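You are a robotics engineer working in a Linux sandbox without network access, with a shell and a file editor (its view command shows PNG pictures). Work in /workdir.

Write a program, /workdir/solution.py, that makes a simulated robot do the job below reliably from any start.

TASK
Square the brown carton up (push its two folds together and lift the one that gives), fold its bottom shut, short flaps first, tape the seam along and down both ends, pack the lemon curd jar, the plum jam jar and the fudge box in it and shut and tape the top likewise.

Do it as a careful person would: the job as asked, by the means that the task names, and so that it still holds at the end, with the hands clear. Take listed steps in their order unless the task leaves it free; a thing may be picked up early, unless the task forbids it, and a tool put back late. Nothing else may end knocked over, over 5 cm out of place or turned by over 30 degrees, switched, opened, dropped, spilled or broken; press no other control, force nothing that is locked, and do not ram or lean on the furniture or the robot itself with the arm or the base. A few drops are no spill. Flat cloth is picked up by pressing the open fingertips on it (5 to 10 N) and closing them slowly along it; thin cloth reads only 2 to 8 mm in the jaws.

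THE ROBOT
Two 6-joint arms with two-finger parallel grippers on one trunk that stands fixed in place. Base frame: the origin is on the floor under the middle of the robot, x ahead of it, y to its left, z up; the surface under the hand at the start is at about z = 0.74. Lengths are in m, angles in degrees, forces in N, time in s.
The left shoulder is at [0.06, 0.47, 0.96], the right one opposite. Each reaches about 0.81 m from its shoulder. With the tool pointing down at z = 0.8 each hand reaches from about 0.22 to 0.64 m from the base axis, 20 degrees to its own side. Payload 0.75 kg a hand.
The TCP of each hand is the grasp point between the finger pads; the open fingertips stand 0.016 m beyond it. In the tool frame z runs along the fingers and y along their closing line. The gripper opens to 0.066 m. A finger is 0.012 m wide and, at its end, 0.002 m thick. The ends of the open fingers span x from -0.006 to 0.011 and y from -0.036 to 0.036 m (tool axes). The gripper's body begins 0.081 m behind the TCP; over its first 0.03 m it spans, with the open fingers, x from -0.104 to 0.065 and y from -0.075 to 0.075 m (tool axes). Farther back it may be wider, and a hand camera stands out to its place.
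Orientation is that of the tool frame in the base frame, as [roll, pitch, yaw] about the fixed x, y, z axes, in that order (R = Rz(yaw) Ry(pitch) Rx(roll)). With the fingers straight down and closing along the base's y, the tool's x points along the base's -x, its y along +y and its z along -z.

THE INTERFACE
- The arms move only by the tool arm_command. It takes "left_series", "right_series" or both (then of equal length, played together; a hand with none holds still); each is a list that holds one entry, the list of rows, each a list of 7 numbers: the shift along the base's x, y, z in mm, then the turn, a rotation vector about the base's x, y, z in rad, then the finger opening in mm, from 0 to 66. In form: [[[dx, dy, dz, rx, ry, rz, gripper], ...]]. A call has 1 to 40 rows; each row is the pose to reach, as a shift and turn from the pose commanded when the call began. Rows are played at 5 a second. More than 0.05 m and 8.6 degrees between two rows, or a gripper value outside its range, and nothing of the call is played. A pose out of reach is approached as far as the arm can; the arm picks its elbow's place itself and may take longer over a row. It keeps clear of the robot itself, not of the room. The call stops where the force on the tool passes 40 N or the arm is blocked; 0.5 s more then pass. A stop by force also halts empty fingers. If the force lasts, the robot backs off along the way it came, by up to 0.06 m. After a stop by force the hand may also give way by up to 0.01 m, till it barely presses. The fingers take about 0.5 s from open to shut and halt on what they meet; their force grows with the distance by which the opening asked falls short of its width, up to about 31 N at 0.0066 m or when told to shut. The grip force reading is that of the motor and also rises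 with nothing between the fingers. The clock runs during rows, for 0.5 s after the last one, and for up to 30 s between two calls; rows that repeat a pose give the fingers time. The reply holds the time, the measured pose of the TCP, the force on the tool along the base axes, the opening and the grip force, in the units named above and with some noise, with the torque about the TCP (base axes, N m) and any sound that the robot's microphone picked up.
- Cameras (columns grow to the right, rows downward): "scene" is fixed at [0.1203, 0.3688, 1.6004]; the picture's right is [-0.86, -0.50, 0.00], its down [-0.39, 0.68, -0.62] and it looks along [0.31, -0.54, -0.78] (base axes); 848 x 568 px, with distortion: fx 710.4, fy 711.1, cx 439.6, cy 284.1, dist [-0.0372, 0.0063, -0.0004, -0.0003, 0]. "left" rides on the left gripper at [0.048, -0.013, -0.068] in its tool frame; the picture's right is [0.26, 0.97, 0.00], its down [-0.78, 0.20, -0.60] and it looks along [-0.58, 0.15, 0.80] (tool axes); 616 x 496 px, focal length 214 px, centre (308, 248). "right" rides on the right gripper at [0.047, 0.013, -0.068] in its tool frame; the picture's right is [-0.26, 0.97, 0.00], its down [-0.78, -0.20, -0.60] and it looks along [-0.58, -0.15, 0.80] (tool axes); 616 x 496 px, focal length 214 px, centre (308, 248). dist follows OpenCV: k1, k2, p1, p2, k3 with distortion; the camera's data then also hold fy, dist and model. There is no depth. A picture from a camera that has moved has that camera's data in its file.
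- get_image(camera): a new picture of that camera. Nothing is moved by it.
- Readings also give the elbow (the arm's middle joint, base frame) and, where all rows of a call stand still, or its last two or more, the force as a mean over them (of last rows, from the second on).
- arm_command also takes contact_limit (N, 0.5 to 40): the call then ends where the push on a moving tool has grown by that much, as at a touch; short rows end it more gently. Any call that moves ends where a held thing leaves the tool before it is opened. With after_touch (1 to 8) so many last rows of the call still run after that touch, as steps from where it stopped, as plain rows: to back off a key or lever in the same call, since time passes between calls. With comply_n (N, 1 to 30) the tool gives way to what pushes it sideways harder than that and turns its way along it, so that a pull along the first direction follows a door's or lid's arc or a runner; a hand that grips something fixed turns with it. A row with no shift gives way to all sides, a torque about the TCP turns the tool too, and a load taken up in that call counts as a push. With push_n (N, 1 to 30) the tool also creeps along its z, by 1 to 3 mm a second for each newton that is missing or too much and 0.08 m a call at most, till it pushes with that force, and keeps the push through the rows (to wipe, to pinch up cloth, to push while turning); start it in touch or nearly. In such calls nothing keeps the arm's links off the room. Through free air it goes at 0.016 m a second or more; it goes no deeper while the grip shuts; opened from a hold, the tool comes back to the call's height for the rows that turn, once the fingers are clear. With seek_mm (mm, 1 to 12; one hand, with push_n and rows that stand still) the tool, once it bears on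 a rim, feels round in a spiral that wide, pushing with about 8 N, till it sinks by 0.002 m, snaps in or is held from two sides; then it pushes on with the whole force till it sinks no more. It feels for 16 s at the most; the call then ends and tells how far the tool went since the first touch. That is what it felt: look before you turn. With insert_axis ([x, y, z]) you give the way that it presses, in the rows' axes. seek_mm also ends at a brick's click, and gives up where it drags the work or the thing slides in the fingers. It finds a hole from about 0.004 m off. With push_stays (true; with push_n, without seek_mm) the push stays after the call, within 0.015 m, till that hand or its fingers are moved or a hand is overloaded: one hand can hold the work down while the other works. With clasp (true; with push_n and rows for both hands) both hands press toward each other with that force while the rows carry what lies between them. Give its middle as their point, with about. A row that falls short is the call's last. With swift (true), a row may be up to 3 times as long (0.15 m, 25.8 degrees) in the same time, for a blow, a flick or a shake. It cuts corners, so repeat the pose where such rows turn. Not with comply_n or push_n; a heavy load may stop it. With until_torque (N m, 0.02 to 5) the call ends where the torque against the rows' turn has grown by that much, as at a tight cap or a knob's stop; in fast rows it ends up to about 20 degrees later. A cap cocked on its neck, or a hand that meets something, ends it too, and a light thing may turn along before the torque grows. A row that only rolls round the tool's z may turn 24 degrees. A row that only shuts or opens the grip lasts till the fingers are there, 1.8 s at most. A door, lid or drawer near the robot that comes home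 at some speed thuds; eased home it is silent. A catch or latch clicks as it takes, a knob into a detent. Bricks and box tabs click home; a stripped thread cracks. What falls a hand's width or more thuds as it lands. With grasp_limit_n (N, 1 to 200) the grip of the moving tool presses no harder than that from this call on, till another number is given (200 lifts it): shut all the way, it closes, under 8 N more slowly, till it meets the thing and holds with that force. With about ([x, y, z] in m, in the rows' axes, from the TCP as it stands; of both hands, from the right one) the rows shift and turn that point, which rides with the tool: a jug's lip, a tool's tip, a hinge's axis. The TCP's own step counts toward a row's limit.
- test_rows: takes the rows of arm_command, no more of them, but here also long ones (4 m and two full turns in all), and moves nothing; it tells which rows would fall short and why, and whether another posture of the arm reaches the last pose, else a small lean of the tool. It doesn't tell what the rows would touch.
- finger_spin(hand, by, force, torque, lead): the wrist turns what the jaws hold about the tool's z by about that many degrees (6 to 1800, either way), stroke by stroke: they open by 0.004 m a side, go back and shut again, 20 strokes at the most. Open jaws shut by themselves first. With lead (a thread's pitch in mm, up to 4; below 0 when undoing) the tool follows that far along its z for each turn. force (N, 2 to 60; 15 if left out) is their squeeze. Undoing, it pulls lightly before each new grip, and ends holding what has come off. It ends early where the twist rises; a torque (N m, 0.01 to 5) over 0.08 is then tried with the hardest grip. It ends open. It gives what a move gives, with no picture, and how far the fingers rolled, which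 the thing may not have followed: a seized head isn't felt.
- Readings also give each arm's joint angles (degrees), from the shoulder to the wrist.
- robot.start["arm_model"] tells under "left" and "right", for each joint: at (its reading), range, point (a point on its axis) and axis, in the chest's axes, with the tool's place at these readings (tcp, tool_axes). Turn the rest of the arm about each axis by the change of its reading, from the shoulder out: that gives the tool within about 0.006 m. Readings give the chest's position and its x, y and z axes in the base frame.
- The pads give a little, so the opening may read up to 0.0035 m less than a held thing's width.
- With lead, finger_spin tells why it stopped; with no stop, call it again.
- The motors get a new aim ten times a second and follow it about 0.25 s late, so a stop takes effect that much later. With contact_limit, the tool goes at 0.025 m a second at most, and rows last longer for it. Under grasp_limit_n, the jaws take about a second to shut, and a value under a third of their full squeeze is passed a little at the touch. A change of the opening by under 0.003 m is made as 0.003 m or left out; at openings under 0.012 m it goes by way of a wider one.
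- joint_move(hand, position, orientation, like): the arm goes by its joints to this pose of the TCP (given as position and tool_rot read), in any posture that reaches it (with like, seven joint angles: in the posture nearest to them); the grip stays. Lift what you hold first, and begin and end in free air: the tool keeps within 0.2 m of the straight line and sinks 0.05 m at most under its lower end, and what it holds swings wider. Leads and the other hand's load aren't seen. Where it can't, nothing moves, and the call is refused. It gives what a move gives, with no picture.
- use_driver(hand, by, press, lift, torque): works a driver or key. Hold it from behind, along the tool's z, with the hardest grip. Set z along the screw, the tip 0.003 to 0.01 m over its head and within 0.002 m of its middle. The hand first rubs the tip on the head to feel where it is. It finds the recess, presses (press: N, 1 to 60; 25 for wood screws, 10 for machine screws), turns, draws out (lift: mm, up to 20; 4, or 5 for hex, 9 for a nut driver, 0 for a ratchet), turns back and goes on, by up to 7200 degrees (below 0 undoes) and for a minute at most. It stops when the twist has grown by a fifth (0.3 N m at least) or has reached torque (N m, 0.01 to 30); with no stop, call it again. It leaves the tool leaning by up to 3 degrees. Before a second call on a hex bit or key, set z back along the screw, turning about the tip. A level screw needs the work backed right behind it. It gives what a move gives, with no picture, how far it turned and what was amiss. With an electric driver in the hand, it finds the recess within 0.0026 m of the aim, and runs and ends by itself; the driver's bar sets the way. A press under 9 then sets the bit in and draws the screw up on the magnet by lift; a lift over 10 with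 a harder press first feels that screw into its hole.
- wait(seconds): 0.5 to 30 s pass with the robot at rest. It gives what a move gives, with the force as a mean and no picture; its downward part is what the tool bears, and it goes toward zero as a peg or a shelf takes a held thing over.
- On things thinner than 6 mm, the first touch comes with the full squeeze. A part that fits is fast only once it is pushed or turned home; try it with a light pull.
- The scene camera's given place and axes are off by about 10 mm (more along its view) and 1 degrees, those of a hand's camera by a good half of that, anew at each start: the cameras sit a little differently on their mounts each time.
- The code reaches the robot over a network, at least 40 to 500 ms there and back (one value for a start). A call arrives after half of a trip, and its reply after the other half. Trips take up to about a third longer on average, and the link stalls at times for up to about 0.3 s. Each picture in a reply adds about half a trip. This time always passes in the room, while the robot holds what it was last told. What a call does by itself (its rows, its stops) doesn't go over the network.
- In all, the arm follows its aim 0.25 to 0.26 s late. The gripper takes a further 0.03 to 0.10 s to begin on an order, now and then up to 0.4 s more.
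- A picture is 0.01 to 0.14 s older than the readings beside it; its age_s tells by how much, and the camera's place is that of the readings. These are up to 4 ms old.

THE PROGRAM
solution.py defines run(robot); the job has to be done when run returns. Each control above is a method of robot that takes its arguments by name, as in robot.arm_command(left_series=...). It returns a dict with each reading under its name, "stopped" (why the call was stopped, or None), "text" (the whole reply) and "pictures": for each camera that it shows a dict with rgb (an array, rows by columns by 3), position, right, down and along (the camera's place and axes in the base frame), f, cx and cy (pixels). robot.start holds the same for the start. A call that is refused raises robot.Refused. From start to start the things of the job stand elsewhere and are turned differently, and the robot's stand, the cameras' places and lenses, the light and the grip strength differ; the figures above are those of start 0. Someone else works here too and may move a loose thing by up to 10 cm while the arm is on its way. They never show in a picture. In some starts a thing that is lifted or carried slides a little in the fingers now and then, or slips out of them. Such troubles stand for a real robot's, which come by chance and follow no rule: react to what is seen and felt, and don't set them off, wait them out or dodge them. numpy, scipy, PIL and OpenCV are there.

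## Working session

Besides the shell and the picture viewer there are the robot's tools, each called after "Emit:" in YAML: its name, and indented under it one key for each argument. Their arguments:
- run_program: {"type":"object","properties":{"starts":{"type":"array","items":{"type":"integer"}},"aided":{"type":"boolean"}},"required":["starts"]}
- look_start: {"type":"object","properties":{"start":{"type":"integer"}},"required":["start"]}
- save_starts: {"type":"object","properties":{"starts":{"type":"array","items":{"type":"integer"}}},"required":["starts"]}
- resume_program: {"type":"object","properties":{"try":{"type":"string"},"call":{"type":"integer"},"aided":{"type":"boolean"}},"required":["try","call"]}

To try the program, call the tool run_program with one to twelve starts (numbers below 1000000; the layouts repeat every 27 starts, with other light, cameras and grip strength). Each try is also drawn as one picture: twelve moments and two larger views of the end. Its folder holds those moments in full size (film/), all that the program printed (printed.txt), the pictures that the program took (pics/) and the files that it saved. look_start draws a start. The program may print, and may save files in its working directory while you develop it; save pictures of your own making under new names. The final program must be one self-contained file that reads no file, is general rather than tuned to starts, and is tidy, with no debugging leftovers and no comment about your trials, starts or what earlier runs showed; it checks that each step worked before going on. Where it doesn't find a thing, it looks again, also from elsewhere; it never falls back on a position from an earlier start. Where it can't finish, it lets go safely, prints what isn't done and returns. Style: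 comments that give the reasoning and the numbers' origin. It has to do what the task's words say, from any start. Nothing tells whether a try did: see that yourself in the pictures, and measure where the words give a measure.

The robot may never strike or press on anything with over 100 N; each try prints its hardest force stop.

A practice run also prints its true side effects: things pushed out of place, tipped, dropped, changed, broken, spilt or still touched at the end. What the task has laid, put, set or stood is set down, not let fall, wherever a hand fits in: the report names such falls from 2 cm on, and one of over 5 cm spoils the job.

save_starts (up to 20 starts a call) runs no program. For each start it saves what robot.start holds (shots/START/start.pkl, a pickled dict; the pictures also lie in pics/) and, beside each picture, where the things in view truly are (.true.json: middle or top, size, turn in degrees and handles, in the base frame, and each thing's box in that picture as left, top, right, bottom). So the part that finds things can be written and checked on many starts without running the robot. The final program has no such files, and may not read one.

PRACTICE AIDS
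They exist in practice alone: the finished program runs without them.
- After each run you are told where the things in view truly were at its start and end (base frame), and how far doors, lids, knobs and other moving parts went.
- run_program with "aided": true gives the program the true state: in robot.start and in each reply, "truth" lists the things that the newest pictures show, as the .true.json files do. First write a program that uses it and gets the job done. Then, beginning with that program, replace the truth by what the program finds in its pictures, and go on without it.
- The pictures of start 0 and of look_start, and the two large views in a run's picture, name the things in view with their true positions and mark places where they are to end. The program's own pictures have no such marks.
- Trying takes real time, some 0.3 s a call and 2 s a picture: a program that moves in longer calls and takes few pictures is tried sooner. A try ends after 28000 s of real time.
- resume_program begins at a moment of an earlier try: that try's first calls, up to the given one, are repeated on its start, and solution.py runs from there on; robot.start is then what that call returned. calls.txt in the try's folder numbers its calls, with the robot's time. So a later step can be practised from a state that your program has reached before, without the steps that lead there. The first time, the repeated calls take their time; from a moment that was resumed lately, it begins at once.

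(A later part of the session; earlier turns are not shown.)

```bash
cd /workdir; cat src/a_head.py src/b_arms.py
```

```text
"""Square up a flat carton, tape its bottom, pack three goods, and tape its top.

The order of work:
  1. The goods wait on the free table beyond the tape gun, so that both hands have room.
  2. The flat carton is slid to where both arms reach its folds, and squared up.
  3. It is stood bottom up; the bottom is shut, short flaps first, and taped.
  4. It is turned over and packed; the top is shut and taped, and the gun is put back.

Lengths are in m, angles in degrees, forces in N and finger openings in mm. A pose is
(position, rotation matrix). For the carton, u runs along its length and n = Z x u.
"""
import contextlib
import copy
import itertools
import re

import cv2
import numpy as np
from numpy.lib.stride_tricks import sliding_window_view
from scipy.spatial.transform import Rotation

X, Y, Z = np.eye(3)
TABLE = 0.74
SIDE = {"left": 1, "right": -1}


class Trouble(Exception):
    """A step did not work out. Whoever catches this looks again and retries, or gives up."""


# ---------------------------------------------------------------- geometry

def cosd(angle):
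    return np.cos(np.radians(angle))


def sind(angle):
    return np.sin(np.radians(angle))


def unit(v):
    return np.asarray(v, float) / np.linalg.norm(v)


def heading(yaw):
    return np.array([cosd(yaw), sind(yaw), 0.0])


def yaw_of(v):
    return np.degrees(np.arctan2(v[1], v[0]))


def wrap(angle, period=360):
    return (angle + period / 2) % period - period / 2


def level(p, z=0.0):
    return np.array([p[0], p[1], z])


def from_vector(v):
    return cv2.Rodrigues(np.array(v, float))[0]


def to_vector(R):
    return Rotation.from_matrix(R).as_rotvec()


def about(axis, angle):
    return from_vector(unit(axis) * np.radians(angle))


def frame(z, y):
    """The tool's rotation with the fingers along z and closing as near to y as they can."""
    z = unit(z)
    y = unit(y - z * (y @ z))
    return np.column_stack([np.cross(y, z), y, z])


def slanted(ahead, dip, camera_up):
    """Fingers side by side that point along `ahead` and dip below it by an angle."""
    z = ahead * cosd(dip) - Z * sind(dip)
    return frame(z, np.cross(ahead, Z) * (1 if camera_up else -1))


# ---------------------------------------------------------------- the arms

# The links, from robot.start["arm_model"]. The third joint does not exist on these arms.
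UPPER_ARM, FOREARM, HAND = np.array([0.06, 0, 0.3]), 0.3, 0.1997
JOINTS = [0, 1, 3, 4, 5, 6]
LOW, HIGH = np.array([[-175, -104, 2, -175, -105, -175], [175, 70, 178, 175, 126, 175]])
# Joint stiffness in N m/rad, from how far the readings trail the command under known loads.
STIFFNESS = np.array([68, 140, 250, 40, 55, 5.0])
# Points on the fingertips' ends, in tool axes: their middle, their rubber pad, and their edge
# on the side away from the camera, which is slippery.
TIP, PAD, EDGE = np.array([[0.0025, 0, 0.016], [0, 0, 0.016], [-0.006, 0, 0.016]])
# The pads' ends grip card only while the fingers lean between -12 and 20 degrees off its normal.
GRIPPING = 6


def shoulder(hand):
    return np.array([0.06, 0.47 * SIDE[hand], 0.96])


def forward(hand, q):
    mirror = -SIDE[hand]
    waist = about(Z, mirror * q[0])
    forearm = waist @ about(Y, q[1] + q[3])
    R = forearm @ about(Z, mirror * q[4]) @ about(Y, q[5]) @ about(Z, mirror * q[6])
    elbow = shoulder(hand) + waist @ about(Y, q[1]) @ UPPER_ARM
    return elbow + FOREARM * forearm[:, 2] + HAND * R[:, 2], R


def inverse(hand, p, R):
    """The joint angles for a pose, with the elbow up and the wrist bent forward."""
    w = p - HAND * R[:, 2] - shoulder(hand)
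    upper = np.linalg.norm(UPPER_ARM)
    bend = (w @ w - upper ** 2 - FOREARM ** 2) / (2 * upper * FOREARM)
    if abs(bend) > 1:
        raise Trouble(f"the {hand} hand cannot reach {np.round(p, 2)}")
    elbow, offset = np.degrees(np.arccos(bend)), yaw_of(UPPER_ARM[[2, 0]])
    lift = (yaw_of([w[2], np.hypot(w[0], w[1])]) - offset
            - yaw_of([upper + FOREARM * bend, FOREARM * sind(elbow)]))
    W = (about(Z, yaw_of(w)) @ about(Y, lift + elbow + offset)).T @ R
    mirror = -SIDE[hand]
    return np.array([mirror * yaw_of(w), lift, 0, elbow + offset, mirror * yaw_of(W[:, 2]),
                     np.degrees(np.arccos(np.clip(W[2, 2], -1, 1))),
                     mirror * yaw_of([-W[2, 0], W[2, 1]])])


def jacobian(hand, p, R):
    """The shift and turn of the tool for a degree of each joint."""
    q = inverse(hand, p, R)
    nudged = [forward(hand, q + 0.01 * np.eye(7)[joint]) for joint in JOINTS]
    return np.array([np.r_[p1 - p, to_vector(R1 @ R.T)] for p1, R1 in nudged]).T / 0.01


def loaded(hand, p, R, force, moment=(0, 0, 0)):
    """The pose to command so that the soft joints push with this force when the tool is at p."""
    q, torque = inverse(hand, p, R), np.degrees(np.r_[force, moment] @ jacobian(hand, p, R))
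    q[JOINTS] += np.degrees(torque / STIFFNESS)
    return forward(hand, q)


def touching(hand, point, R, tip, force=(0, 0, 0)):
    """The pose that puts a point of the fingers on `point`, pushing with a force."""
    return loaded(hand, point - R @ tip, R, np.array(force, float))


def raised(pose, height):
    return pose[0] + height * Z, pose[1]


def swung(hand, pose, yaw):
    """The pose turned with the arm's waist, until the arm points at this yaw."""
    turn = about(Z, yaw - yaw_of(pose[0] - HAND * pose[1][:, 2] - shoulder(hand)))
    return shoulder(hand) + turn @ (pose[0] - shoulder(hand)), turn @ pose[1]


def drawn_in(hand, pose):
    """The pose, moved level toward the shoulder and with the wrist less bent, if that is needed
    to have it within easy reach."""
    wrist = pose[0] - HAND * pose[1][:, 2] - shoulder(hand)
    excess = np.linalg.norm(wrist[:2]) - np.sqrt(0.59 ** 2 - wrist[2] ** 2)
    q = inverse(hand, pose[0] - max(0, excess) * unit(level(wrist)), pose[1])
    q[5] = min(q[5], HIGH[4] - 8)
    return forward(hand, q)


def together(steps):
    """A list of {hand: pose} as {hand: list of poses}."""
    return {hand: [step[hand] for step in steps] for hand in steps[0]}


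class Arms:
    """Moves the hands to poses in the room.

    The hands truly lie some millimetres and degrees from where they are read. Most of that is
    a constant offset of each joint, which the pictures reveal bit by bit; `error` is the rest,
    as last seen or felt. Every command makes up for both.
    """

    def __init__(self, robot):
        self.robot = robot
        self.reading = robot.start
        self.command = {hand: self.read(hand) for hand in SIDE}
        self.opening = {hand: min(66, self.width(hand)) for hand in SIDE}
        self.offsets = {hand: np.zeros(7) for hand in SIDE}
        self.error = {hand: (np.zeros(3), np.eye(3)) for hand in SIDE}
        self.holding = dict.fromkeys(SIDE, 0)    # the force that each hand was told to grip with
        self.sounds = []

    def read(self, hand):
        angles = self.reading[hand + "_tool_rot"]
        return (np.array(self.reading[hand + "_position"], float),
                Rotation.from_euler("xyz", angles, degrees=True).as_matrix())

    def width(self, hand):
        return 1000 * self.reading[hand + "_gripper_width"]

    def by_offsets(self, hand, pose):
        return forward(hand, inverse(hand, *pose) + self.offsets[hand])

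    def in_room(self, hand, pose):
        (shift, turn), (p, R) = self.error[hand], self.by_offsets(hand, pose)
        return p + shift, turn @ R

    def as_read(self, hand, pose):
        shift, turn = self.error[hand]
        return forward(hand, inverse(hand, pose[0] - shift, turn.T @ pose[1]) - self.offsets[hand])

    def comfort(self, hand, *poses):
        """The least margin of these poses, up to 30: in degrees from the joints' limits and from
        the straight wrist, where the arm stalls, and in steps of 2 mm from the arm's full stretch
        (0.606 m from shoulder to wrist). A margin of 10 is enough to work with."""
        margins = [30]
        for p, R, *_ in poses:
            margins.append((0.605 - np.linalg.norm(p - HAND * R[:, 2] - shoulder(hand))) / 0.002)
            if margins[-1] > 0:
                q = (inverse(hand, p, R) - self.offsets[hand])[JOINTS]
                margins += [q[4] - 8, *np.minimum(q - LOW, HIGH - q)]
        return min(margins)

    def correct(self, hand, miss):
        """Takes note that the hand truly is this far from where it was reckoned to be."""
        shift, turn = self.error[hand]
        self.error[hand] = shift + miss, turn

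    def pose(self, hand):
        """Where the hand has got to."""
        return self.in_room(hand, self.read(hand))

    def point(self, hand, tip):
        """Where a point of the hand, given in tool axes, has got to."""
        p, R = self.pose(hand)
        return p + R @ tip

    def aim(self, hand):
        """Where the hand was last told to go."""
        return self.in_room(hand, self.command[hand])

    def go(self, speed=0.2, turn=40, hold=0, **ways):
        """Moves the named hands in straight lines through poses, which may have the finger
        opening as a third entry. `hold` repeats the last row, to give the fingers time."""
        ways = {hand: way if isinstance(way, list) else [way] for hand, way in ways.items()}
        rows = {hand: [(*self.command[hand], self.opening[hand])] for hand in ways}
        for i in range(max(map(len, ways.values()))):
            legs = {}
            for hand, way in ways.items():
                goal, (p0, R0, opening) = way[min(i, len(way) - 1)], rows[hand][-1]
                p1, R1 = self.as_read(hand, goal)
                legs[hand] = p0, R0, p1 - p0, to_vector(R1 @ R0.T), (*goal, opening)[2]
            seconds = max(max(np.linalg.norm(leg[2]) / speed,
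                              np.degrees(np.linalg.norm(leg[3])) / turn) for leg in legs.values())
            count = max(1, int(np.ceil(5 * seconds - 1e-6)))
            for hand, (p0, R0, shift, spin, opening) in legs.items():
                rows[hand] += [(p0 + f * shift, from_vector(f * spin) @ R0, opening)
                               for f in np.arange(1, count + 1) / count]
        rows = {hand: way[1:] + way[-1:] * hold for hand, way in rows.items()}
        for first in range(0, max(map(len, rows.values())), 40):
            self.play({hand: way[first:first + 40] for hand, way in rows.items()})

    def play(self, rows, **series):
        for hand, way in rows.items():
            p0, R0 = self.command[hand]
            series[hand + "_series"] = [[np.r_[1000 * (p - p0), to_vector(R @ R0.T), opening].tolist()
                                         for p, R, opening in way]]
        try:
            self.reading = self.robot.arm_command(**series)
        except self.robot.Refused as refusal:
            raise Trouble(f"a move was refused: {refusal}")
        for hand, way in rows.items():
            self.command[hand], self.opening[hand] = way[-1][:2], way[-1][2]
        text = self.reading["text"]
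        for line in text.splitlines():
            if line.startswith("heard:"):
                self.sounds += line[6:].replace(",", " ").split()
        stop = self.reading["stopped"]
        if stop or "out of reach" in text:
            # The robot then takes the measured poses as the commanded ones.
            self.command = {hand: self.read(hand) for hand in SIDE}
            if not stop or "left the tool" not in stop or any(self.holding.values()):
                raise Trouble(stop or "a pose was out of reach")
            # Only a flap has got away from between the fingers, as it should.
            done = int(re.search(r"row (\d+)", stop)[1])
            self.play({hand: way[done:] or way[-1:] for hand, way in rows.items()})

    def swing(self, **goals):
        """Moves through free air joint by joint, which keeps clear of the straight wrist and
        of the joints' limits. The tool never dips below the lower end of its way."""
        ends = {hand: (inverse(hand, *self.aim(hand)), inverse(hand, *goal[:2]))
                for hand, goal in goals.items()}
        count = int(max(np.abs(q1 - q0).max() for q0, q1 in ends.values()) / 12) + 1
        ways = {}
        for hand, (q0, q1) in ends.items():
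            floor = min(self.aim(hand)[0][2], goals[hand][0][2])
            poses = [forward(hand, q0 + (q1 - q0) * (i + 1) / count) for i in range(count)]
            ways[hand] = [(level(p, max(p[2], floor)), R, *goals[hand][2:]) for p, R in poses]
        self.go(speed=0.245, turn=42.5, **ways)

    def settle(self, rounds=2, **goals):
        """Takes out what friction and weight leave between the command and the hand."""
        for _ in range(rounds):
            miss = {hand: goal[0] - self.pose(hand)[0] for hand, goal in goals.items()}
            if max(np.linalg.norm(m) for m in miss.values()) < 0.002:
                break
            self.go(speed=0.05, **{hand: (self.aim(hand)[0] + miss[hand], *goal[1:])
                                   for hand, goal in goals.items()})

    def shift(self, speed=0.15, **shifts):
        if shifts:
            self.go(speed, **{hand: (self.aim(hand)[0] + shift, self.aim(hand)[1])
                              for hand, shift in shifts.items()})

    def rise(self, height, hands=SIDE):
        """Lifts the hands that are below this height up to it: straight, as far as they reach."""
        ways = {}
        for hand in hands:
            p, R = self.aim(hand)
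            if p[2] < height - 0.005:
                ways[hand] = [drawn_in(hand, (level(p, z), R)) for z in np.linspace(p[2], height, 4)[1:]]
        if ways:
            self.go(0.15, **ways)

    def set_down(self, hand, height):
        """Lowers what a hand holds by about this height, until the hand no longer follows. Then it
        takes the press off, or the fingers would strike the table as they open."""
        self.shift(0.05, **{hand: (0.004 - height) * Z})
        for _ in range(4):
            before = self.pose(hand)[0][2]
            self.shift(0.04, **{hand: -0.006 * Z})
            if before - self.pose(hand)[0][2] < 0.003:
                break
        self.go(0.05, **{hand: (level(self.aim(hand)[0], self.pose(hand)[0][2]), self.aim(hand)[1])})

    def grip(self, hand, force=200):
        """Shuts the fingers, with no more than this force."""
        self.play({hand: [(*self.command[hand], 0)] * 3}, grasp_limit_n=force)
        self.holding[hand] = force

    def release(self, hand, opening=66):
        force, self.holding[hand] = self.holding[hand], 0
        self.play({hand: [(*self.command[hand], opening)] * 3})
        if 0 < force < 200:    # the limit is lifted only once the fingers are off the thing
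            self.play({hand: [(*self.command[hand], opening)]}, grasp_limit_n=200)
```

```bash
cd /workdir; cat src/g2_former.py src/g5_job.py
```

```text
class Former(Worker):
    """Squares the carton up and turns it about."""

    def drag(self, spots, goal):
        """Drags the flat carton under the fingertips' pads, which grip it better than the table
        does. `spots` gives each hand's place on it, from its middle, and the hand's rotation."""
        arms, eyes = self.arms, self.eyes

        def pressing(f, height=0.0, press=0, pull=0):
            flat, poses = eyes.carton, {}
            for hand, (spot, R) in spots.items():
                start = level(flat.centre + spot, TABLE + 3 * CARD + height), R
                (before, _), (point, R) = [flat.toward(goal, g).carry(flat, start) for g in (f - 0.01, f)]
                poses[hand] = (*touching(hand, point, R, PAD, pull * unit(point - before + 1e-9) - press * Z), 66)
            return poses
        arms.swing(**pressing(0, 0.12))
        eyes.box("flat", *spots)
        arms.go(0.12, **pressing(0, 0.015))
        arms.go(0.05, **pressing(0, 0, 6))
        arms.go(0.08, 20, **together([pressing(f, 0, 6, 3) for f in (0.25, 0.5, 0.75, 1)]))
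        arms.go(0.1, **{hand: [arms.pose(hand), raised(arms.pose(hand), 0.14)] for hand in spots})
        eyes.carton.move_to(goal.centre, eyes.carton.toward(goal, len(spots) / 2).yaw)
        eyes.box("flat", *spots, steady=False)

    def slide_flat(self):
        """Brings the flat carton to where it is squared: lying across, with both folds in reach,
        the left one on the table and the right one 0.14 m from the gun's roll, which the hand
        needs. One hand can shift it, but it takes two to turn it."""
        arms, eyes = self.arms, self.eyes
        goal = Thing((0.40, max(-0.11, eyes.gun.centre[1] + 0.4), 0), -90)
        for _ in range(5):
            flat, turn = eyes.carton, goal.turn_from(eyes.carton)
            if np.linalg.norm(goal.centre - flat.centre) < 0.025 and abs(turn) < 8:
                return

            def best(hand, spot, yaws=range(0, 360, 15)):
                """The margin of the hand's best rotation for a spot, and both of those."""
                def margin(R):
                    way = [flat.toward(goal, f).carry(flat, (flat.centre + spot, R)) for f in np.linspace(0, 1, 5)]
                    return arms.comfort(hand, *(raised(pose, TABLE + height) for pose in way for height in (0.02, 0.16)))
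                R = max((slanted(heading(yaw), 90 - GRIPPING, True) for yaw in yaws), key=margin)
                return margin(R), spot, R
            # Both spots lie on the blank, however it is turned, and on the line to the left
            # shoulder. The right hand shows the left one its narrow side.
            line = 120 - turn / 2
            spots = {"left": best("left", 0.115 * heading(line)),
                     "right": best("right", -0.115 * heading(line), (line - 90, line + 90))}
            if min(margin for margin, _, _ in spots.values()) < 5:
                spots = {"right": best("right", 0 * Z)}
                self.make_way("right")
            self.drag({hand: spot[1:] for hand, spot in spots.items()}, goal)
        raise Trouble("the flat carton does not come to where it can be squared")

    def square_up(self, opening):
        """Pushes the two folds together, lifts the right one and takes it well past square,
        since card springs back to about two thirds of the angle that it was folded to.

        The push opens the blank only if it acts within a millimetre or two of both folds' inner
        corners, 0.0035 and 0.009 m above the table. No arm here is that exact, so the table sets
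        the heights: the shut left fingertips rest on it, and so does the lower right one, while
        the upper one pushes from a height that the `opening` gives.
        """
        arms, eyes = self.arms, self.eyes
        upper = TIP + (opening / 2000 + 0.002) * Y

        def stop(point, force=0 * Z):
            return (*touching("left", point, frame(eyes.carton.u * sind(38) - Z * cosd(38), -Z), TIP, force), 0)

        def pusher(point, force=0 * Z, gap=opening, lean=38):
            """The pose that has the upper right fingertip's outer edge at a point."""
            R = frame(-eyes.carton.u * sind(lean) - Z * cosd(lean), Z)
            return (*touching("right", point, R, TIP + (gap / 2000 + 0.002) * Y, force), gap)

        def beside_folds():
            flat, half = eyes.carton, (LENGTH + WIDTH) / 2 + 0.012
            return (flat.u, level(flat.centre - half * flat.u, TABLE + 0.0012),
                    level(flat.centre + half * flat.u, TABLE + (opening / 1000 + 0.004) * sind(38)))

        u, left, right = beside_folds()
        arms.swing(left=stop(left + 0.1 * Z), right=pusher(right + 0.1 * Z))
        eyes.box("flat", "left", "right")
        u, left, right = beside_folds()
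        arms.go(0.12, left=stop(left + 0.02 * Z), right=pusher(right + 0.02 * Z))
        arms.settle(1, left=stop(left + 0.02 * Z), right=pusher(right + 0.02 * Z))
        arms.go(0.04, left=stop(left, -5 * Z), right=pusher(right, -5 * Z))
        for hand, pose in (("left", stop(left)), ("right", pusher(right))):
            arms.correct(hand, (pose[0][2] - arms.pose(hand)[0][2]) * Z)

        # The left fingertips slide the blank against the right ones. They barely press meanwhile,
        # since they would wedge on the table.
        right = arms.point("right", upper)
        arms.go(0.03, left=[stop(left, -1.5 * Z), stop(left + 0.026 * u, 3 * u - 1.5 * Z)], right=pusher(right, -2 * u - 5 * Z))
        left, hinge = level(arms.point("left", TIP), left[2]), level(right - WIDTH * u, TABLE + CARD)
        arms.go(0.03, left=stop(left, u - 6 * Z))
        if arms.point("left", TIP)[2] > left[2] + 0.004:
            raise Trouble("the left fingertips have slid onto the flat carton")

        def arc(angle):
            return hinge + WIDTH * (u * cosd(angle) + Z * sind(angle))

        def pushing(*steps, press=0):
            arms.go(0.05, left=[stop(left, push * u - 3 * Z) for _, push in steps],
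                    right=[pusher(arc(angle), push * unit(left - arc(angle)) - press * Z) for angle, push in steps])
            if arms.point("left", TIP)[2] > left[2] + 0.007:
                raise Trouble("the left fingertips have slid onto the flat carton")
            return np.linalg.norm(arms.point("left", TIP) - arms.point("right", TIP))

        # The blank gives at 10 to 20 N; below that it only tips up whole. Opened by 30 degrees,
        # its folds are 0.012 m nearer each other.
        span = pushing((2, 16), press=3)
        if not any(pushing((10, push), (20, push), (30, push - 4)) < span - 0.006 for push in (18, 26)):
            pushing((15, 8), (3, 4))
            raise Trouble("the flat carton does not open")
        # The push that holds the fold on the fingertip falls as the carton opens.
        pushing((45, 6), (60, 5), (75, 4), (86, 3))

        def astride(angle, push, press, height=0.0):
            """The right fingertips either side of the fold: one presses the carton onto the table,
            so that it does not slide, and the other one pushes its wall over."""
            return pusher(arc(angle) - 0.026 * u + (CARD + 0.001 + height) * Z, -push * u - press * Z,
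                          40, 38 - 0.4 * max(0, angle - 90))
        arms.go(0.05, left=stop(left, 2 * u - 2 * Z), right=[astride(86, 2, 0, 0.004), astride(86, 2, 7)])
        arms.go(0.12, left=[stop(left + away) for away in
                            (0.01 * Z - 0.02 * u, 0.1 * Z - 0.04 * u, 0.22 * Z - 0.15 * u)])
        # The walls stop at 135 degrees.
        arms.go(0.07, right=[astride(angle, 2, 8) for angle in (95, 105, 115, 125)] + [astride(135, 1, 8)])
        # Some press stays on along the way back, or the walls' spring would shoot the carton away.
        arms.go(0.07, right=[astride(angle, 0, 4) for angle in (125, 115, 105, 95, 88)]
                + [astride(85, 0, 0, 0.02), astride(70, 0, 0, 0.1)])
        eyes.carton.move_to(level(hinge - LENGTH / 2 * u), eyes.carton.yaw)
        eyes.box("lying", "left", "right", steady=False)

    def straighten(self):
        """Turns the lying carton to a yaw at which both wrists can roll with it: one hand pushes on
        the near flap of an end wall, and the other one on the far flap of the opposite wall."""
        arms, box, goal = self.arms, self.eyes.carton, Thing(self.eyes.carton.centre, -97)
        if abs(goal.turn_from(box)) < 15:
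            return

        def pushing(f, gap=0.0, z=TABLE + 0.1):
            now, lever = box.toward(goal, f), -0.09 * np.sign(goal.turn_from(box))
            return {hand: (*touching(hand, level(now.centre + side * (lever * now.n - (LENGTH / 2 + CARD + gap) * now.u), z),
                                     slanted(side * goal.u, 35, True), TIP), 0) for hand, side in SIDE.items()}
        arms.rise(CLEAR)
        arms.swing(**pushing(0, 0.04, CLEAR))
        arms.go(0.12, **pushing(0, 0.04))
        arms.go(0.05, **together([pushing(f) for f in np.linspace(0, 1, 5)]))
        arms.go(0.12, **together([pushing(1, 0.04), pushing(1, 0.04, CLEAR)]))
        box.move_to(goal.centre, goal.yaw)
        self.eyes.box("lying", "left", "right", steady=False)

    def quarter_turn(self, half, take, put, turn, rolls, opening):
        """Clasps the carton between the fingertips of both hands, turns it about the line between
        them and sets it down.

        `take` is a function of the seen carton that gives the point midway between the hands and
        that line, pointing left; `put` holds both for the end. `rolls` says how far each camera
        starts turned from straight up, and `opening` is that of the right fingers.
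        """
        arms, eyes, squeeze = self.arms, self.eyes, 8

        def clasp(point, axis, half, force=0.0, f=0.0):
            left, right = (about(axis, roll + f * turn) @ Z for roll in rolls)
            # The left hand dips, or its shoulder would reach its limit.
            tools = {"left": (-axis * cosd(8) - Z * sind(8), left, 0),
                     "right": (axis * cosd(GRIPPING) + right * sind(GRIPPING), right, opening)}
            return {hand: (*touching(hand, point + SIDE[hand] * half * axis, frame(z, np.cross(z, camera)), PAD,
                                     -SIDE[hand] * force * axis), gap) for hand, (z, camera, gap) in tools.items()}

        def span():
            return (arms.point("left", PAD) - arms.point("right", PAD)) @ axis / 2

        point, axis = take(eyes.carton)
        if arms.aim("left")[0][2] > 0.93:
            arms.swing(**clasp(level(point, 1.0), axis, half + 0.07))
        arms.go(0.15, **clasp(point + 0.03 * Z, axis, half + 0.07))
        point, axis = take(eyes.box(eyes.carton.state, "left", "right"))
        arms.go(0.08, **together([clasp(point, axis, half + gap) for gap in (0.03, 0)]))
        arms.go(0.05, **clasp(point, axis, half, squeeze))
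        if abs(span() - half) > 0.01:
            raise Trouble("the hands missed the carton's walls")
        half = span()
        arms.go(0.06, **clasp(point + 0.035 * Z, axis, half, squeeze))

        def turned(f, height, half=half, force=squeeze):
            """The edge that the carton turns over stays at this height above the table."""
            z = TABLE + height + (point[2] - TABLE) * cosd(90 * f) + (put[0][2] - TABLE) * sind(90 * f)
            spin = about(Z, f * wrap(yaw_of(put[1]) - yaw_of(axis)))
            return clasp(level(point + f * (put[0] - point), z), spin @ axis, half, force, f)
        arms.go(0.1, **together([turned(f, 0.035) for f in np.linspace(0, 1, 13)]))
        arms.go(0.04, **turned(1, -0.006))
        arms.go(0.06, **together([turned(1, 0, half, 0), turned(1, 0.01, half + 0.05, 0)]))

    def stand_bottom_up(self):
        """A quarter turn by the end walls brings the flaps that face the robot to the top. The
        right fingertips start one above the other, so that the open carton cannot shear. They
        take it 0.02 m above its middle and 0.025 m toward those flaps, so that the gripper's
        rail clears the table before, and the camera's mount after."""
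        def take(box):
            return level(box.centre, TABLE + (WIDTH + CARD) / 2 + 0.02) - 0.025 * box.n, -box.u
        self.straighten()
        put = level(CREASING_PLACE + 0.02 * X, BOTTOM_UP - WALL / 2 + 0.025), Y
        self.quarter_turn(LENGTH / 2 + CARD, take, put, 90, (-180, -90), 56)
        self.arms.rise(CLEAR)
        self.eyes.carton.expect("bottom up", CREASING_PLACE, -90)

    # The taped carton is turned by its long walls. It is too stiff for two fingertips of one hand
    # to bear at once, so it hangs between two points, which give little hold against turning.
    # They lie 0.02 m from its centre of mass (0.06 m from the taped face), on the side that goes
    # up: its own weight then turns it the way the hands roll.

    def stand_on_end(self):
        def take(box):
            return level(box.centre + 0.02 * box.u, BOTTOM_UP - 0.058), box.n
        u, n = heading(WORK_YAW), heading(WORK_YAW + 90)
        put = level(WORK_PLACE - 0.022 * u, TABLE + (LENGTH + CARD) / 2 + 0.02), n
        self.quarter_turn(WIDTH / 2 + CARD, take, put, -90, (-70, -70), 0)
        self.eyes.carton.expect("on end", WORK_PLACE - (0.08 - WALL / 2) * u, WORK_YAW)

    def stand_upright(self):
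        def take(box):
            return level(box.centre + (0.08 - WALL / 2) * box.u, TABLE + (LENGTH + CARD) / 2), box.n
        put = level(WORK_PLACE, TABLE + 0.082), heading(WORK_YAW + 90)
        self.quarter_turn(WIDTH / 2 + CARD, take, put, -90, (-70, -70), 0)
        self.arms.rise(CLEAR)
        self.eyes.carton.expect("upright", WORK_PLACE, WORK_YAW)

    def turn_to_work_place(self):
        """The right hand takes the near long flap and turns the carton by it."""
        arms, eyes = self.arms, self.eyes

        def way():
            box = eyes.carton
            turn = wrap(WORK_YAW + 3 - box.yaw, 180)    # the soft wrist leaves it 3 degrees short
            return [(level(box.centre + f * (WORK_PLACE - box.centre), BOTTOM_UP + 0.023)
                     - about(Z, f * turn) @ box.n * (WIDTH + CARD) / 2, about(Z, f * turn) @ frame(-Z, -box.n))
                    for f in np.linspace(0, 1, 10)]
        if np.linalg.norm(eyes.carton.centre - WORK_PLACE) < 0.025 and abs(eyes.carton.yaw - WORK_YAW) < 8:
            return
        arms.swing(left=(np.array([0.38, 0.15, 1.05]), slanted(-Y, 40, True)), right=(*raised(way()[0], 0.085), 50))
        eyes.box("creased", "right")
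        arms.go(0.1, right=way()[0])
        arms.grip("right")
        arms.go(0.1, 30, right=way())
        arms.release("right", 30)
        arms.shift(right=0.09 * Z)
        eyes.carton.move_to(WORK_PLACE, WORK_YAW)


class Job:
    """Takes the step that the carton's state calls for, until it is packed and taped. After a
    trouble it lets go, looks over the table, and goes on from the state that it then sees."""

    def __init__(self, robot):
        self.arms = arms = Arms(robot)
        self.eyes = eyes = Eyes(arms)
        self.packer, self.former, self.taper = Packer(arms, eyes), Former(arms, eyes), Taper(arms, eyes)
        self.openings = itertools.cycle((11, 9, 14))    # a blank that stays flat is pushed higher or lower
        self.taped = {}    # for each seam that has been taped, whether its strip was seen to be whole

    def open_carton(self):
        self.packer.clear_goods()
        self.eyes.look_for_gun()
        self.former.slide_flat()
        self.former.square_up(next(self.openings))

    def close_bottom(self):
        self.former.turn_to_work_place()
        self.taper.shut_long_flaps()

    def tape_bottom(self):
        if "bottom" not in self.taped:
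            self.taped["bottom"] = self.taper.tape(BOTTOM_UP)
        self.former.stand_on_end()

    def pack_and_close(self):
        self.packer.clear_goods()
        for name in PACKING:
            if not self.eyes.goods[name].packed:
                self.packer.pack(name)
        self.taper.shut_top()

    def tape_top(self):
        self.taped["top"] = self.taper.tape(UPRIGHT)

    def steps(self):
        """For each state of the carton, in their order: the next step and what it is for."""
        former, taper = self.former, self.taper
        return {"flat": (self.open_carton, "square the carton up"),
                "lying": (former.stand_bottom_up, "shut its bottom"),
                "bottom up": (taper.crease_bottom, "shut its bottom"),
                "creased": (self.close_bottom, "shut its bottom"),
                "bottom ajar": (taper.shut_long_flaps, "shut its bottom"),
                "bottom shut": (self.tape_bottom, "tape its bottom and turn it over"),
                "on end": (former.stand_upright, "pack it"),
                "upright": (taper.spread_long_flaps, "pack it"),
                "spread": (self.pack_and_close, "pack it"),
                "half shut": (taper.shut_top, "shut its top"),
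                "top ajar": (taper.shut_long_flaps, "shut its top"),
                "top shut": (self.tape_top, "tape its top")}

    def let_go(self):
        """Sets down what the hands hold, and draws them back and up."""
        arms = self.arms
        self.packer.put_back()
        if self.taper.has_gun:
            self.taper.put_gun_away()
        for hand in SIDE:
            if arms.holding[hand]:
                arms.release(hand)
        with contextlib.suppress(Trouble):    # a hand that cannot go back goes straight up
            arms.shift(0.08, **{hand: -0.04 * arms.aim(hand)[1][:, 2] for hand in SIDE if arms.aim(hand)[0][2] < CLEAR})
        arms.rise(CLEAR + 0.04)

    def work(self):
        eyes, state = self.eyes, "flat"
        for troubles in range(10):
            try:
                if troubles:
                    self.let_go()
                if eyes.surveyed:
                    eyes.look_over(state, eyes.carton.state)
                else:
                    eyes.survey()
                while "top" not in self.taped:
                    state = eyes.carton.state
                    self.steps()[state][0]()
                break
            except Trouble as trouble:
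                print("Trouble:", trouble)
        with contextlib.suppress(Trouble):
            self.let_go()
            self.arms.swing(**REST)
        self.report(state)

    def report(self, state):
        if "top" not in self.taped:
            rest = itertools.dropwhile(lambda step: step[0] != state, self.steps().items())
            print("Not done:", ", ".join(dict.fromkeys(aim for _, (_, aim) in rest)))
        for seam, whole in self.taped.items():
            print(f"The {seam} is taped" + ("." if whole else ", but its strip is not seen to be whole."))


def run(robot):
    Job(robot).work()
```

```bash
cd /workdir; cat src/g4_taper.py src/c_things.py
```

```text
class Taper(Folder):
    """Works the tape gun with the right hand while the left one keeps the flaps down. The roller's
    place is given along the seam, from its middle, and by its height above the carton's top."""

    WALL = (LENGTH + CARD) / 2 + ROLLER_RADIUS    # how far along the roller is on an end wall
    home = None    # where the gun lay
    top = lead = lean = 0

    @staticmethod
    def gun_pose(gun, lean, skew):
        axes = about(Z, gun.yaw + skew)
        return gun.centre + gun.axes @ GUN_GRIP, axes @ frame(X * sind(lean) - Z * cosd(lean), -Y)

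    def gun_way(self, gun):
        """How far the tool leans toward the roller, and is turned off the handle's line.

        Lifted, the gun's weight turns it in the pads until it hangs 47 degrees from the fingers.
        So they lean as near to that as the wrist and the camera's mount (40 degrees) allow.
        """
        def score(way):
            pose = self.gun_pose(gun, *way)
            return min(self.arms.comfort("right", pose, raised(pose, 0.04)), 12) + way[0] / 10 - abs(way[1]) / 3
        return max(itertools.product(range(10, 41, 5), (0, -5, 5, -10, 10)), key=score)

    def over_gun(self, pose, height):
        """A pose above the gun, with the wrist on the same side of straight as for the grip."""
        def tipped(angle):
            return pose[0] + height * Z, about(-pose[1][:, 1], angle) @ pose[1]
        return tipped(max(range(0, 31, 5), key=lambda a: min(self.arms.comfort("right", tipped(a)), 12) - a / 100))

    def fetch_gun(self):
        """Takes the gun by the front of its handle."""
        arms, eyes = self.arms, self.eyes
        arms.swing(right=(*self.over_gun(self.gun_pose(eyes.gun, *self.gun_way(eyes.gun)), 0.15), 56))
        way = self.gun_way(eyes.gun_on_table())
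        arms.swing(right=raised(self.gun_pose(eyes.gun, *way), 0.04))
        pose = self.gun_pose(eyes.gun_on_table(), *way)
        arms.settle(right=raised(pose, 0.035))
        arms.shift(0.08, right=-0.035 * Z)
        arms.settle(1, right=pose)
        # A light grip lets the gun turn all the way now, rather than later on the carton.
        arms.grip("right", 15)
        if not self.has_gun:
            raise Trouble("the fingers missed the gun's handle")
        # Laid down, the gun comes to rest up to 0.02 m off; that is not let add up.
        if not self.home or np.linalg.norm(eyes.gun.centre - self.home.centre) > 0.035:
            self.home = eyes.gun
        arms.go(0.1, right=raised(pose, 0.04))
        arms.swing(right=self.over_gun(pose, 0.14))
        arms.grip("right")
        arms.swing(right=self.over_gun(pose, 0.28))
        hanging = about(Y, -47) @ np.diag([1, -1, -1])
        eyes.gun_grip = hanging @ -GUN_GRIP + 0.01 * X, hanging
        eyes.gun_in_hand()

    def return_gun(self):
        """Lays the gun down where it was: the roller first, then the handle."""
        arms, eyes = self.arms, self.eyes
        pose = self.gun_pose(self.home, *self.gun_way(self.home))
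        arms.error["right"] = 0 * Z, np.eye(3)
        arms.swing(right=swung("right", arms.aim("right"), yaw_of(pose[0] - shoulder("right"))))
        arms.swing(right=self.over_gun(pose, 0.28))
        arms.swing(right=raised(pose, 0.04))
        arms.set_down("right", 0.04)
        arms.release("right", 50)
        eyes.gun = self.home
        arms.shift(0.1, right=0.046 * Z)
        arms.swing(right=self.over_gun(pose, 0.15))
        eyes.gun_on_table()

    def rolling(self, along, height, lean, push=0.0, press=0.0, aside=0.0):
        """The pose that has the roller's axis at a place in the seam's plane and the handle
        leaning toward the robot, with the gun's weight and a force at the roller made up for."""
        box, (offset, turn) = self.eyes.carton, self.eyes.gun_grip
        roller = level(box.centre, self.top + height) + along * box.u + aside * box.n
        ahead = box.u * sind(lean) - Z * cosd(lean)
        axes = np.column_stack([ahead, np.cross(-box.n, ahead), -box.n])
        centre = roller - axes @ ROLLER
        R = axes @ turn.T
        p, force = centre - R @ offset, push * box.u - press * Z
        moment = np.cross(roller - p, force) + np.cross(centre - p, GUN_WEIGHT * Z)
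        R = from_vector(box.n * (moment @ box.n) / PAD_STIFFNESS) @ R
        return loaded("right", p, R, force + GUN_WEIGHT * Z, moment)

    def roller(self):
        """Where the roller's axis is: along the seam, aside of it and above it."""
        box, (offset, turn), (p, R) = self.eyes.carton, self.eyes.gun_grip, self.arms.pose("right")
        return box.axes.T @ (p + R @ (offset + turn @ ROLLER) - level(box.centre, self.top))

    def roll(self, along, height, lean, push=0.0, press=0.0):
        """One step. The joints' friction leaves the roller up to 0.008 m off, now this way and now
        that; only what it strays aside beyond half of that is steered against."""
        self.lean = lean
        self.arms.go(0.04, right=self.rolling(along, height, lean, push, press, self.lead))
        aside = self.roller()[1]
        self.lead = np.clip(self.lead - 0.6 * (aside - np.clip(aside, -0.002, 0.002)), -0.01, 0.01)
        return self.roller()

    def hold_seam(self):
        """Brings the left fingertips onto the seam, from wherever they are."""
        arms = self.arms
        if np.linalg.norm(arms.pose("left")[0] - self.on_seam(self.top, 0, 0)[0]) > 0.03:
            arms.rise(self.top + 0.07, ["left"])
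            arms.swing(left=self.on_seam(self.top, 0.06, 0))
        arms.go(0.08, left=self.on_seam(self.top))

    def bring_gun(self):
        """Brings the roller before the left camera, to see where it truly is."""
        arms, eyes = self.arms, self.eyes
        eyes.box(eyes.carton.state, "left")
        # The gun is turned to its work out on the right, where it meets nothing.
        beside = self.rolling(0.06, 0.05, 10, aside=-0.12)
        arms.swing(right=swung("right", beside, -10))
        arms.swing(right=beside)
        eyes.gun_in_hand()
        self.lead, self.lean = 0, 10
        arms.go(0.1, right=self.rolling(0.04, 0.05, 10))
        for height in (0.03, 0.022, 0.016):
            self.roll(0.025, height, 10)
            miss = eyes.roller()
            if miss is not None:
                return arms.correct("right", miss)
        raise Trouble("the gun's roller is not to be seen")

    def start_strip(self):
        """Up the far wall and onto the top, as far as the left hand allows. Tape is laid from
        about 3 N on; the forces here have room for what the joints' friction takes of them."""
        self.roll(self.WALL + 0.02, 0.03, 10)
        self.roll(self.WALL + 0.016, -0.058, 10)
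        self.roll(self.WALL, -0.058, 10, -2)
        self.arms.sounds.clear()
        for height in (-0.05, -0.03, -0.012):
            wall = self.roll(self.WALL, height, 10, -5)[0]
        if "rip" not in self.arms.sounds:
            raise Trouble("the tape does not take on the far wall")
        # Pushed on like that, the roller would leap 0.04 m along the top. So the push is taken
        # off as soon as the wall gives way, and the roller is lifted round the edge.
        for height in np.arange(-0.004, 0.03, 0.004):
            along, _, reached = self.roll(self.WALL, height, 10, -5)
            if reached > (0 if along < wall - 0.003 else ROLLER_RADIUS):
                break
        for height in height + np.arange(0.008, 0.035, 0.005):
            if self.roll(self.WALL - 0.006, height, 10, -1.5)[2] > ROLLER_RADIUS + 0.003:
                break
        for along in np.arange(0.092, 0.06, -0.006):
            if self.roll(along, height, 10)[0] < 0.094:
                break
        for along, lean in ((along - 0.004, 12), (0.065, 18), (0.04, 25)):
            if self.roll(along, ROLLER_RADIUS, lean, 0, 7)[2] < 0.003:
                raise Trouble("the roller has not come onto the carton's top")

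    def finish_strip(self):
        """On along the seam and down the near wall, where the tape is cut."""
        arms, top = self.arms, self.top
        # The tape now holds the flaps, so the left hand can get off the seam.
        arms.go(0.08, left=[self.on_seam(top, 0.02, 0), self.across(top, 0.02, 0.02, 28),
                            self.across(top, 0.02, 0, 28, press=14)])
        # Leaning by 54 degrees, the gun's side plate clears the edge till the roller is 0.06 m down.
        for along, lean in ((0.01, 32), (-0.02, 38), (-0.05, 44), (-0.075, 49), (-0.09, 52)):
            rolled = self.roll(along, ROLLER_RADIUS, lean, 0, 7)[2]
        if all(self.roll(along, ROLLER_RADIUS, 54, 0, 5.5)[2] > rolled - 0.004
               for along in np.arange(-0.105, -0.15, -0.006)):
            raise Trouble("the roller does not come to the carton's near edge")
        # It drops off the edge, and has to be well below that before it is pushed onto the wall.
        for height in np.arange(-0.02, -0.05, -0.007):
            reached = self.roll(-self.WALL - 0.006, height, 54)[2]
            if reached < -0.008:
                break
        for height in np.linspace(height - 0.004, height - reached - 0.05, 4):
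            if self.roll(-self.WALL, height, 54, 5)[0] > 0.04 - self.WALL:
                raise Trouble("the roller has missed the near wall")
        # Tipping the gun toward the wall brings the blade onto the tape.
        arms.sounds.clear()
        for lean in (42, 36, 30, 24):
            self.roll(-self.WALL, height + 0.012, lean, 3)
            if "snap" in arms.sounds:
                break

    def lift_gun(self):
        """Takes the roller off the carton, from wherever it is, and out to the right."""
        arms = self.arms
        along, aside, height = self.roller()
        if aside > -0.08:
            if height < 0.005 and abs(along) > 0.08:
                along = np.sign(along) * (self.WALL + 0.04)
                arms.go(0.08, right=self.rolling(along, height, self.lean))
            arms.go(0.08, right=self.rolling(along, 0.08, self.lean))
            arms.go(0.12, right=self.rolling(np.clip(along, -0.05, 0.06), 0.12, min(self.lean, 30), aside=-0.2))

    @property
    def has_gun(self):
        return self.arms.holding["right"] and 15 < self.arms.width("right") < 28

    def put_gun_away(self):
        """Also after a trouble: the gun may be anywhere on its way, or out of the fingers."""
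        arms = self.arms
        if self.has_gun and arms.pose("right")[0][2] > 0.83:
            self.lift_gun()
            self.return_gun()
        elif self.has_gun:
            arms.set_down("right", arms.pose("right")[0][2] - GUN_HEIGHT)
        arms.error["right"] = 0 * Z, np.eye(3)
        arms.release("right", 56)
        arms.rise(0.9, ["right"])

    def lay_strip(self):
        """One strip: up the far wall, along the seam and down the near wall. The left hand stays
        on the flaps through any trouble, since they would spring open."""
        for tries_left in range(4, -1, -1):
            try:
                self.hold_seam()
                if not self.has_gun:
                    self.fetch_gun()
                self.bring_gun()
                self.start_strip()
                self.finish_strip()
                break
            except Trouble as trouble:
                if not tries_left:
                    raise
                print("Once more, since", trouble)
                self.put_gun_away()
                self.eyes.look_for_gun()
        self.lift_gun()
        self.arms.go(left=[self.across(self.top, 0.02, 0.04, 28), self.across(self.top, -0.05, 0.13, 30)])
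        self.return_gun()

    def strip_whole(self):
        """Looks at the carton from both ends: is there tape all along the seam and down them?"""
        arms, eyes, box = self.arms, self.eyes, self.eyes.carton
        over = level(box.centre, self.top + 0.08)
        arms.swing(left=(over - 0.18 * box.u, slanted(box.u, 75, False), 66),
                   right=(over + 0.2 * box.u - 0.1 * box.n, frame(box.n - 1.2 * box.u - Z, -box.n - 0.8 * box.u), 66))
        eyes.box(box.state, "left", "right", steady=False)
        return eyes.strip(self.top).min() > 0.3

    def tape(self, top):
        """Lays a strip, and up to two more over it while it is not seen to be whole."""
        self.top = top + 0.002
        for _ in range(3):
            self.lay_strip()
            if self.strip_whole():
                return True
            self.arms.rise(1.04)
            self.eyes.look_for_gun()
        return False
# ---------------------------------------------------------------- the things

# The carton, from hinge to hinge, and the height of its upper long hinges when it stands on its
# top flaps or on its taped bottom. The short flaps hinge one thickness of card lower.
LENGTH, WIDTH, WALL, FLAP, CARD = 0.21, 0.15, 0.096, 0.076, 0.0035
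SLOTS = 0.001, 0.006    # how much narrower than their walls the long and the short flaps are
BOTTOM_UP, UPRIGHT = 0.9125, 0.837
SHORT_MOMENT, LONG_MOMENT = 0.14, 0.22    # N m to fold a flap, from the wrists' readings
# For each good: where the TCP sets it down in the carton, along and across, how far the tool is
# tipped, and how far it is then slid toward the near end.
PACKING = {"fudge box": (-0.046, 0, 26, 0),
           "first jar": (0.014, 0.034, 0, 0.026), "second jar": (0.014, -0.034, 0, 0.026)}
JAR, FUDGE, GUN = (0.053, 0.053, 0.064), (0.09, 0.05, 0.035), (0.307, 0.125, 0.058)
LYING_JAR = JAR[::-1]    # a jar that has fallen over; its x runs toward the lid
SIZES = {"fudge box": [FUDGE], "first jar": [JAR, LYING_JAR], "second jar": [JAR, LYING_JAR]}
FUDGE_GRIP = 10    # N: the card box bears about 25 N, less than the fingers' full squeeze
# The gun's axes: x from handle to roller, z up as it lies on the table, from its middle.
GUN_GRIP, ROLLER = np.array([-0.05, -0.0174, -0.004]), np.array([0.141, -0.05, 0])
ROLL, ROLLER_RADIUS, TAPE = (0.0305, 0.009), 0.0125, 0.048
GUN_HEIGHT = TABLE + GUN[2] / 2
GUN_WEIGHT, PAD_STIFFNESS = 5, 14    # N, and N m/rad with which the pads resist its twisting


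class Thing:
    """A rigid thing: where its middle is and how it is turned."""

    def __init__(self, centre, axes, size=(0, 0, 0)):
        self.size = size
        self.move_to(centre, axes)

    def move_to(self, centre, axes):
        """`axes` is a rotation matrix, or the yaw of a thing that is level."""
        self.centre = np.array(centre, float)
        self.axes = about(Z, axes) if np.isscalar(axes) else axes
        self.yaw = yaw_of(self.axes[:, 0])
        self.u, self.n = heading(self.yaw), heading(self.yaw + 90)
        self.values = *self.centre[:2], self.yaw

    @property
    def lying(self):
        return self.size == LYING_JAR

    def turn_from(self, other):
        return wrap(self.yaw - other.yaw)

    def toward(self, goal, share):
        """The thing part of the way to a goal."""
        return Thing(self.centre + share * (goal.centre - self.centre), self.yaw + share * goal.turn_from(self))

    def carry(self, before, pose):
        """Where a pose goes when it rides along from the thing `before` to this one."""
        turn = self.axes @ about(Y, 90 * (self.lying - before.lying)) @ before.axes.T
        return self.centre + turn @ (pose[0] - before.centre), turn @ pose[1]


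class Good(Thing):
    @property
    def round(self):
        return self.size == JAR

    @property
    def width(self):
        return self.size[1]

    @property
    def top(self):
        return self.centre[2] + self.size[2] / 2

    @property
    def packed(self):
        return self.top - self.size[2] > TABLE + CARD

    def closing_yaws(self):
        return range(0, 180, 15) if self.round else [self.yaw + 90]

    def grip_height(self, tilt):
        """Near its top, so that the hand stays high in the carton; a lying jar just over its axis."""
        return self.centre[2] + 0.003 if self.lying else self.top - 0.008 - 0.00015 * abs(tilt)

    def turn_from(self, other):
        return 0 if self.round else wrap(self.yaw - other.yaw, 180)


class Carton(Thing):
    """Its centre is on the table, under the middle of its four walls."""

    state, angle, flaps = "flat", 2, (0, 0, 0, 0)

    def expect(self, state, centre, yaw):
        """Takes note of what a step should have done; the next look tells whether it did."""
        self.state = state
        self.move_to(centre, yaw)

    def distance(self, place):
        """How far a place on the table is from the flat blank."""
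        local = self.axes.T @ (level(place) - level(self.centre))
        return np.linalg.norm(np.maximum(np.abs(local) - ((LENGTH + WIDTH) / 2, WALL / 2 + FLAP, 0), 0))
```

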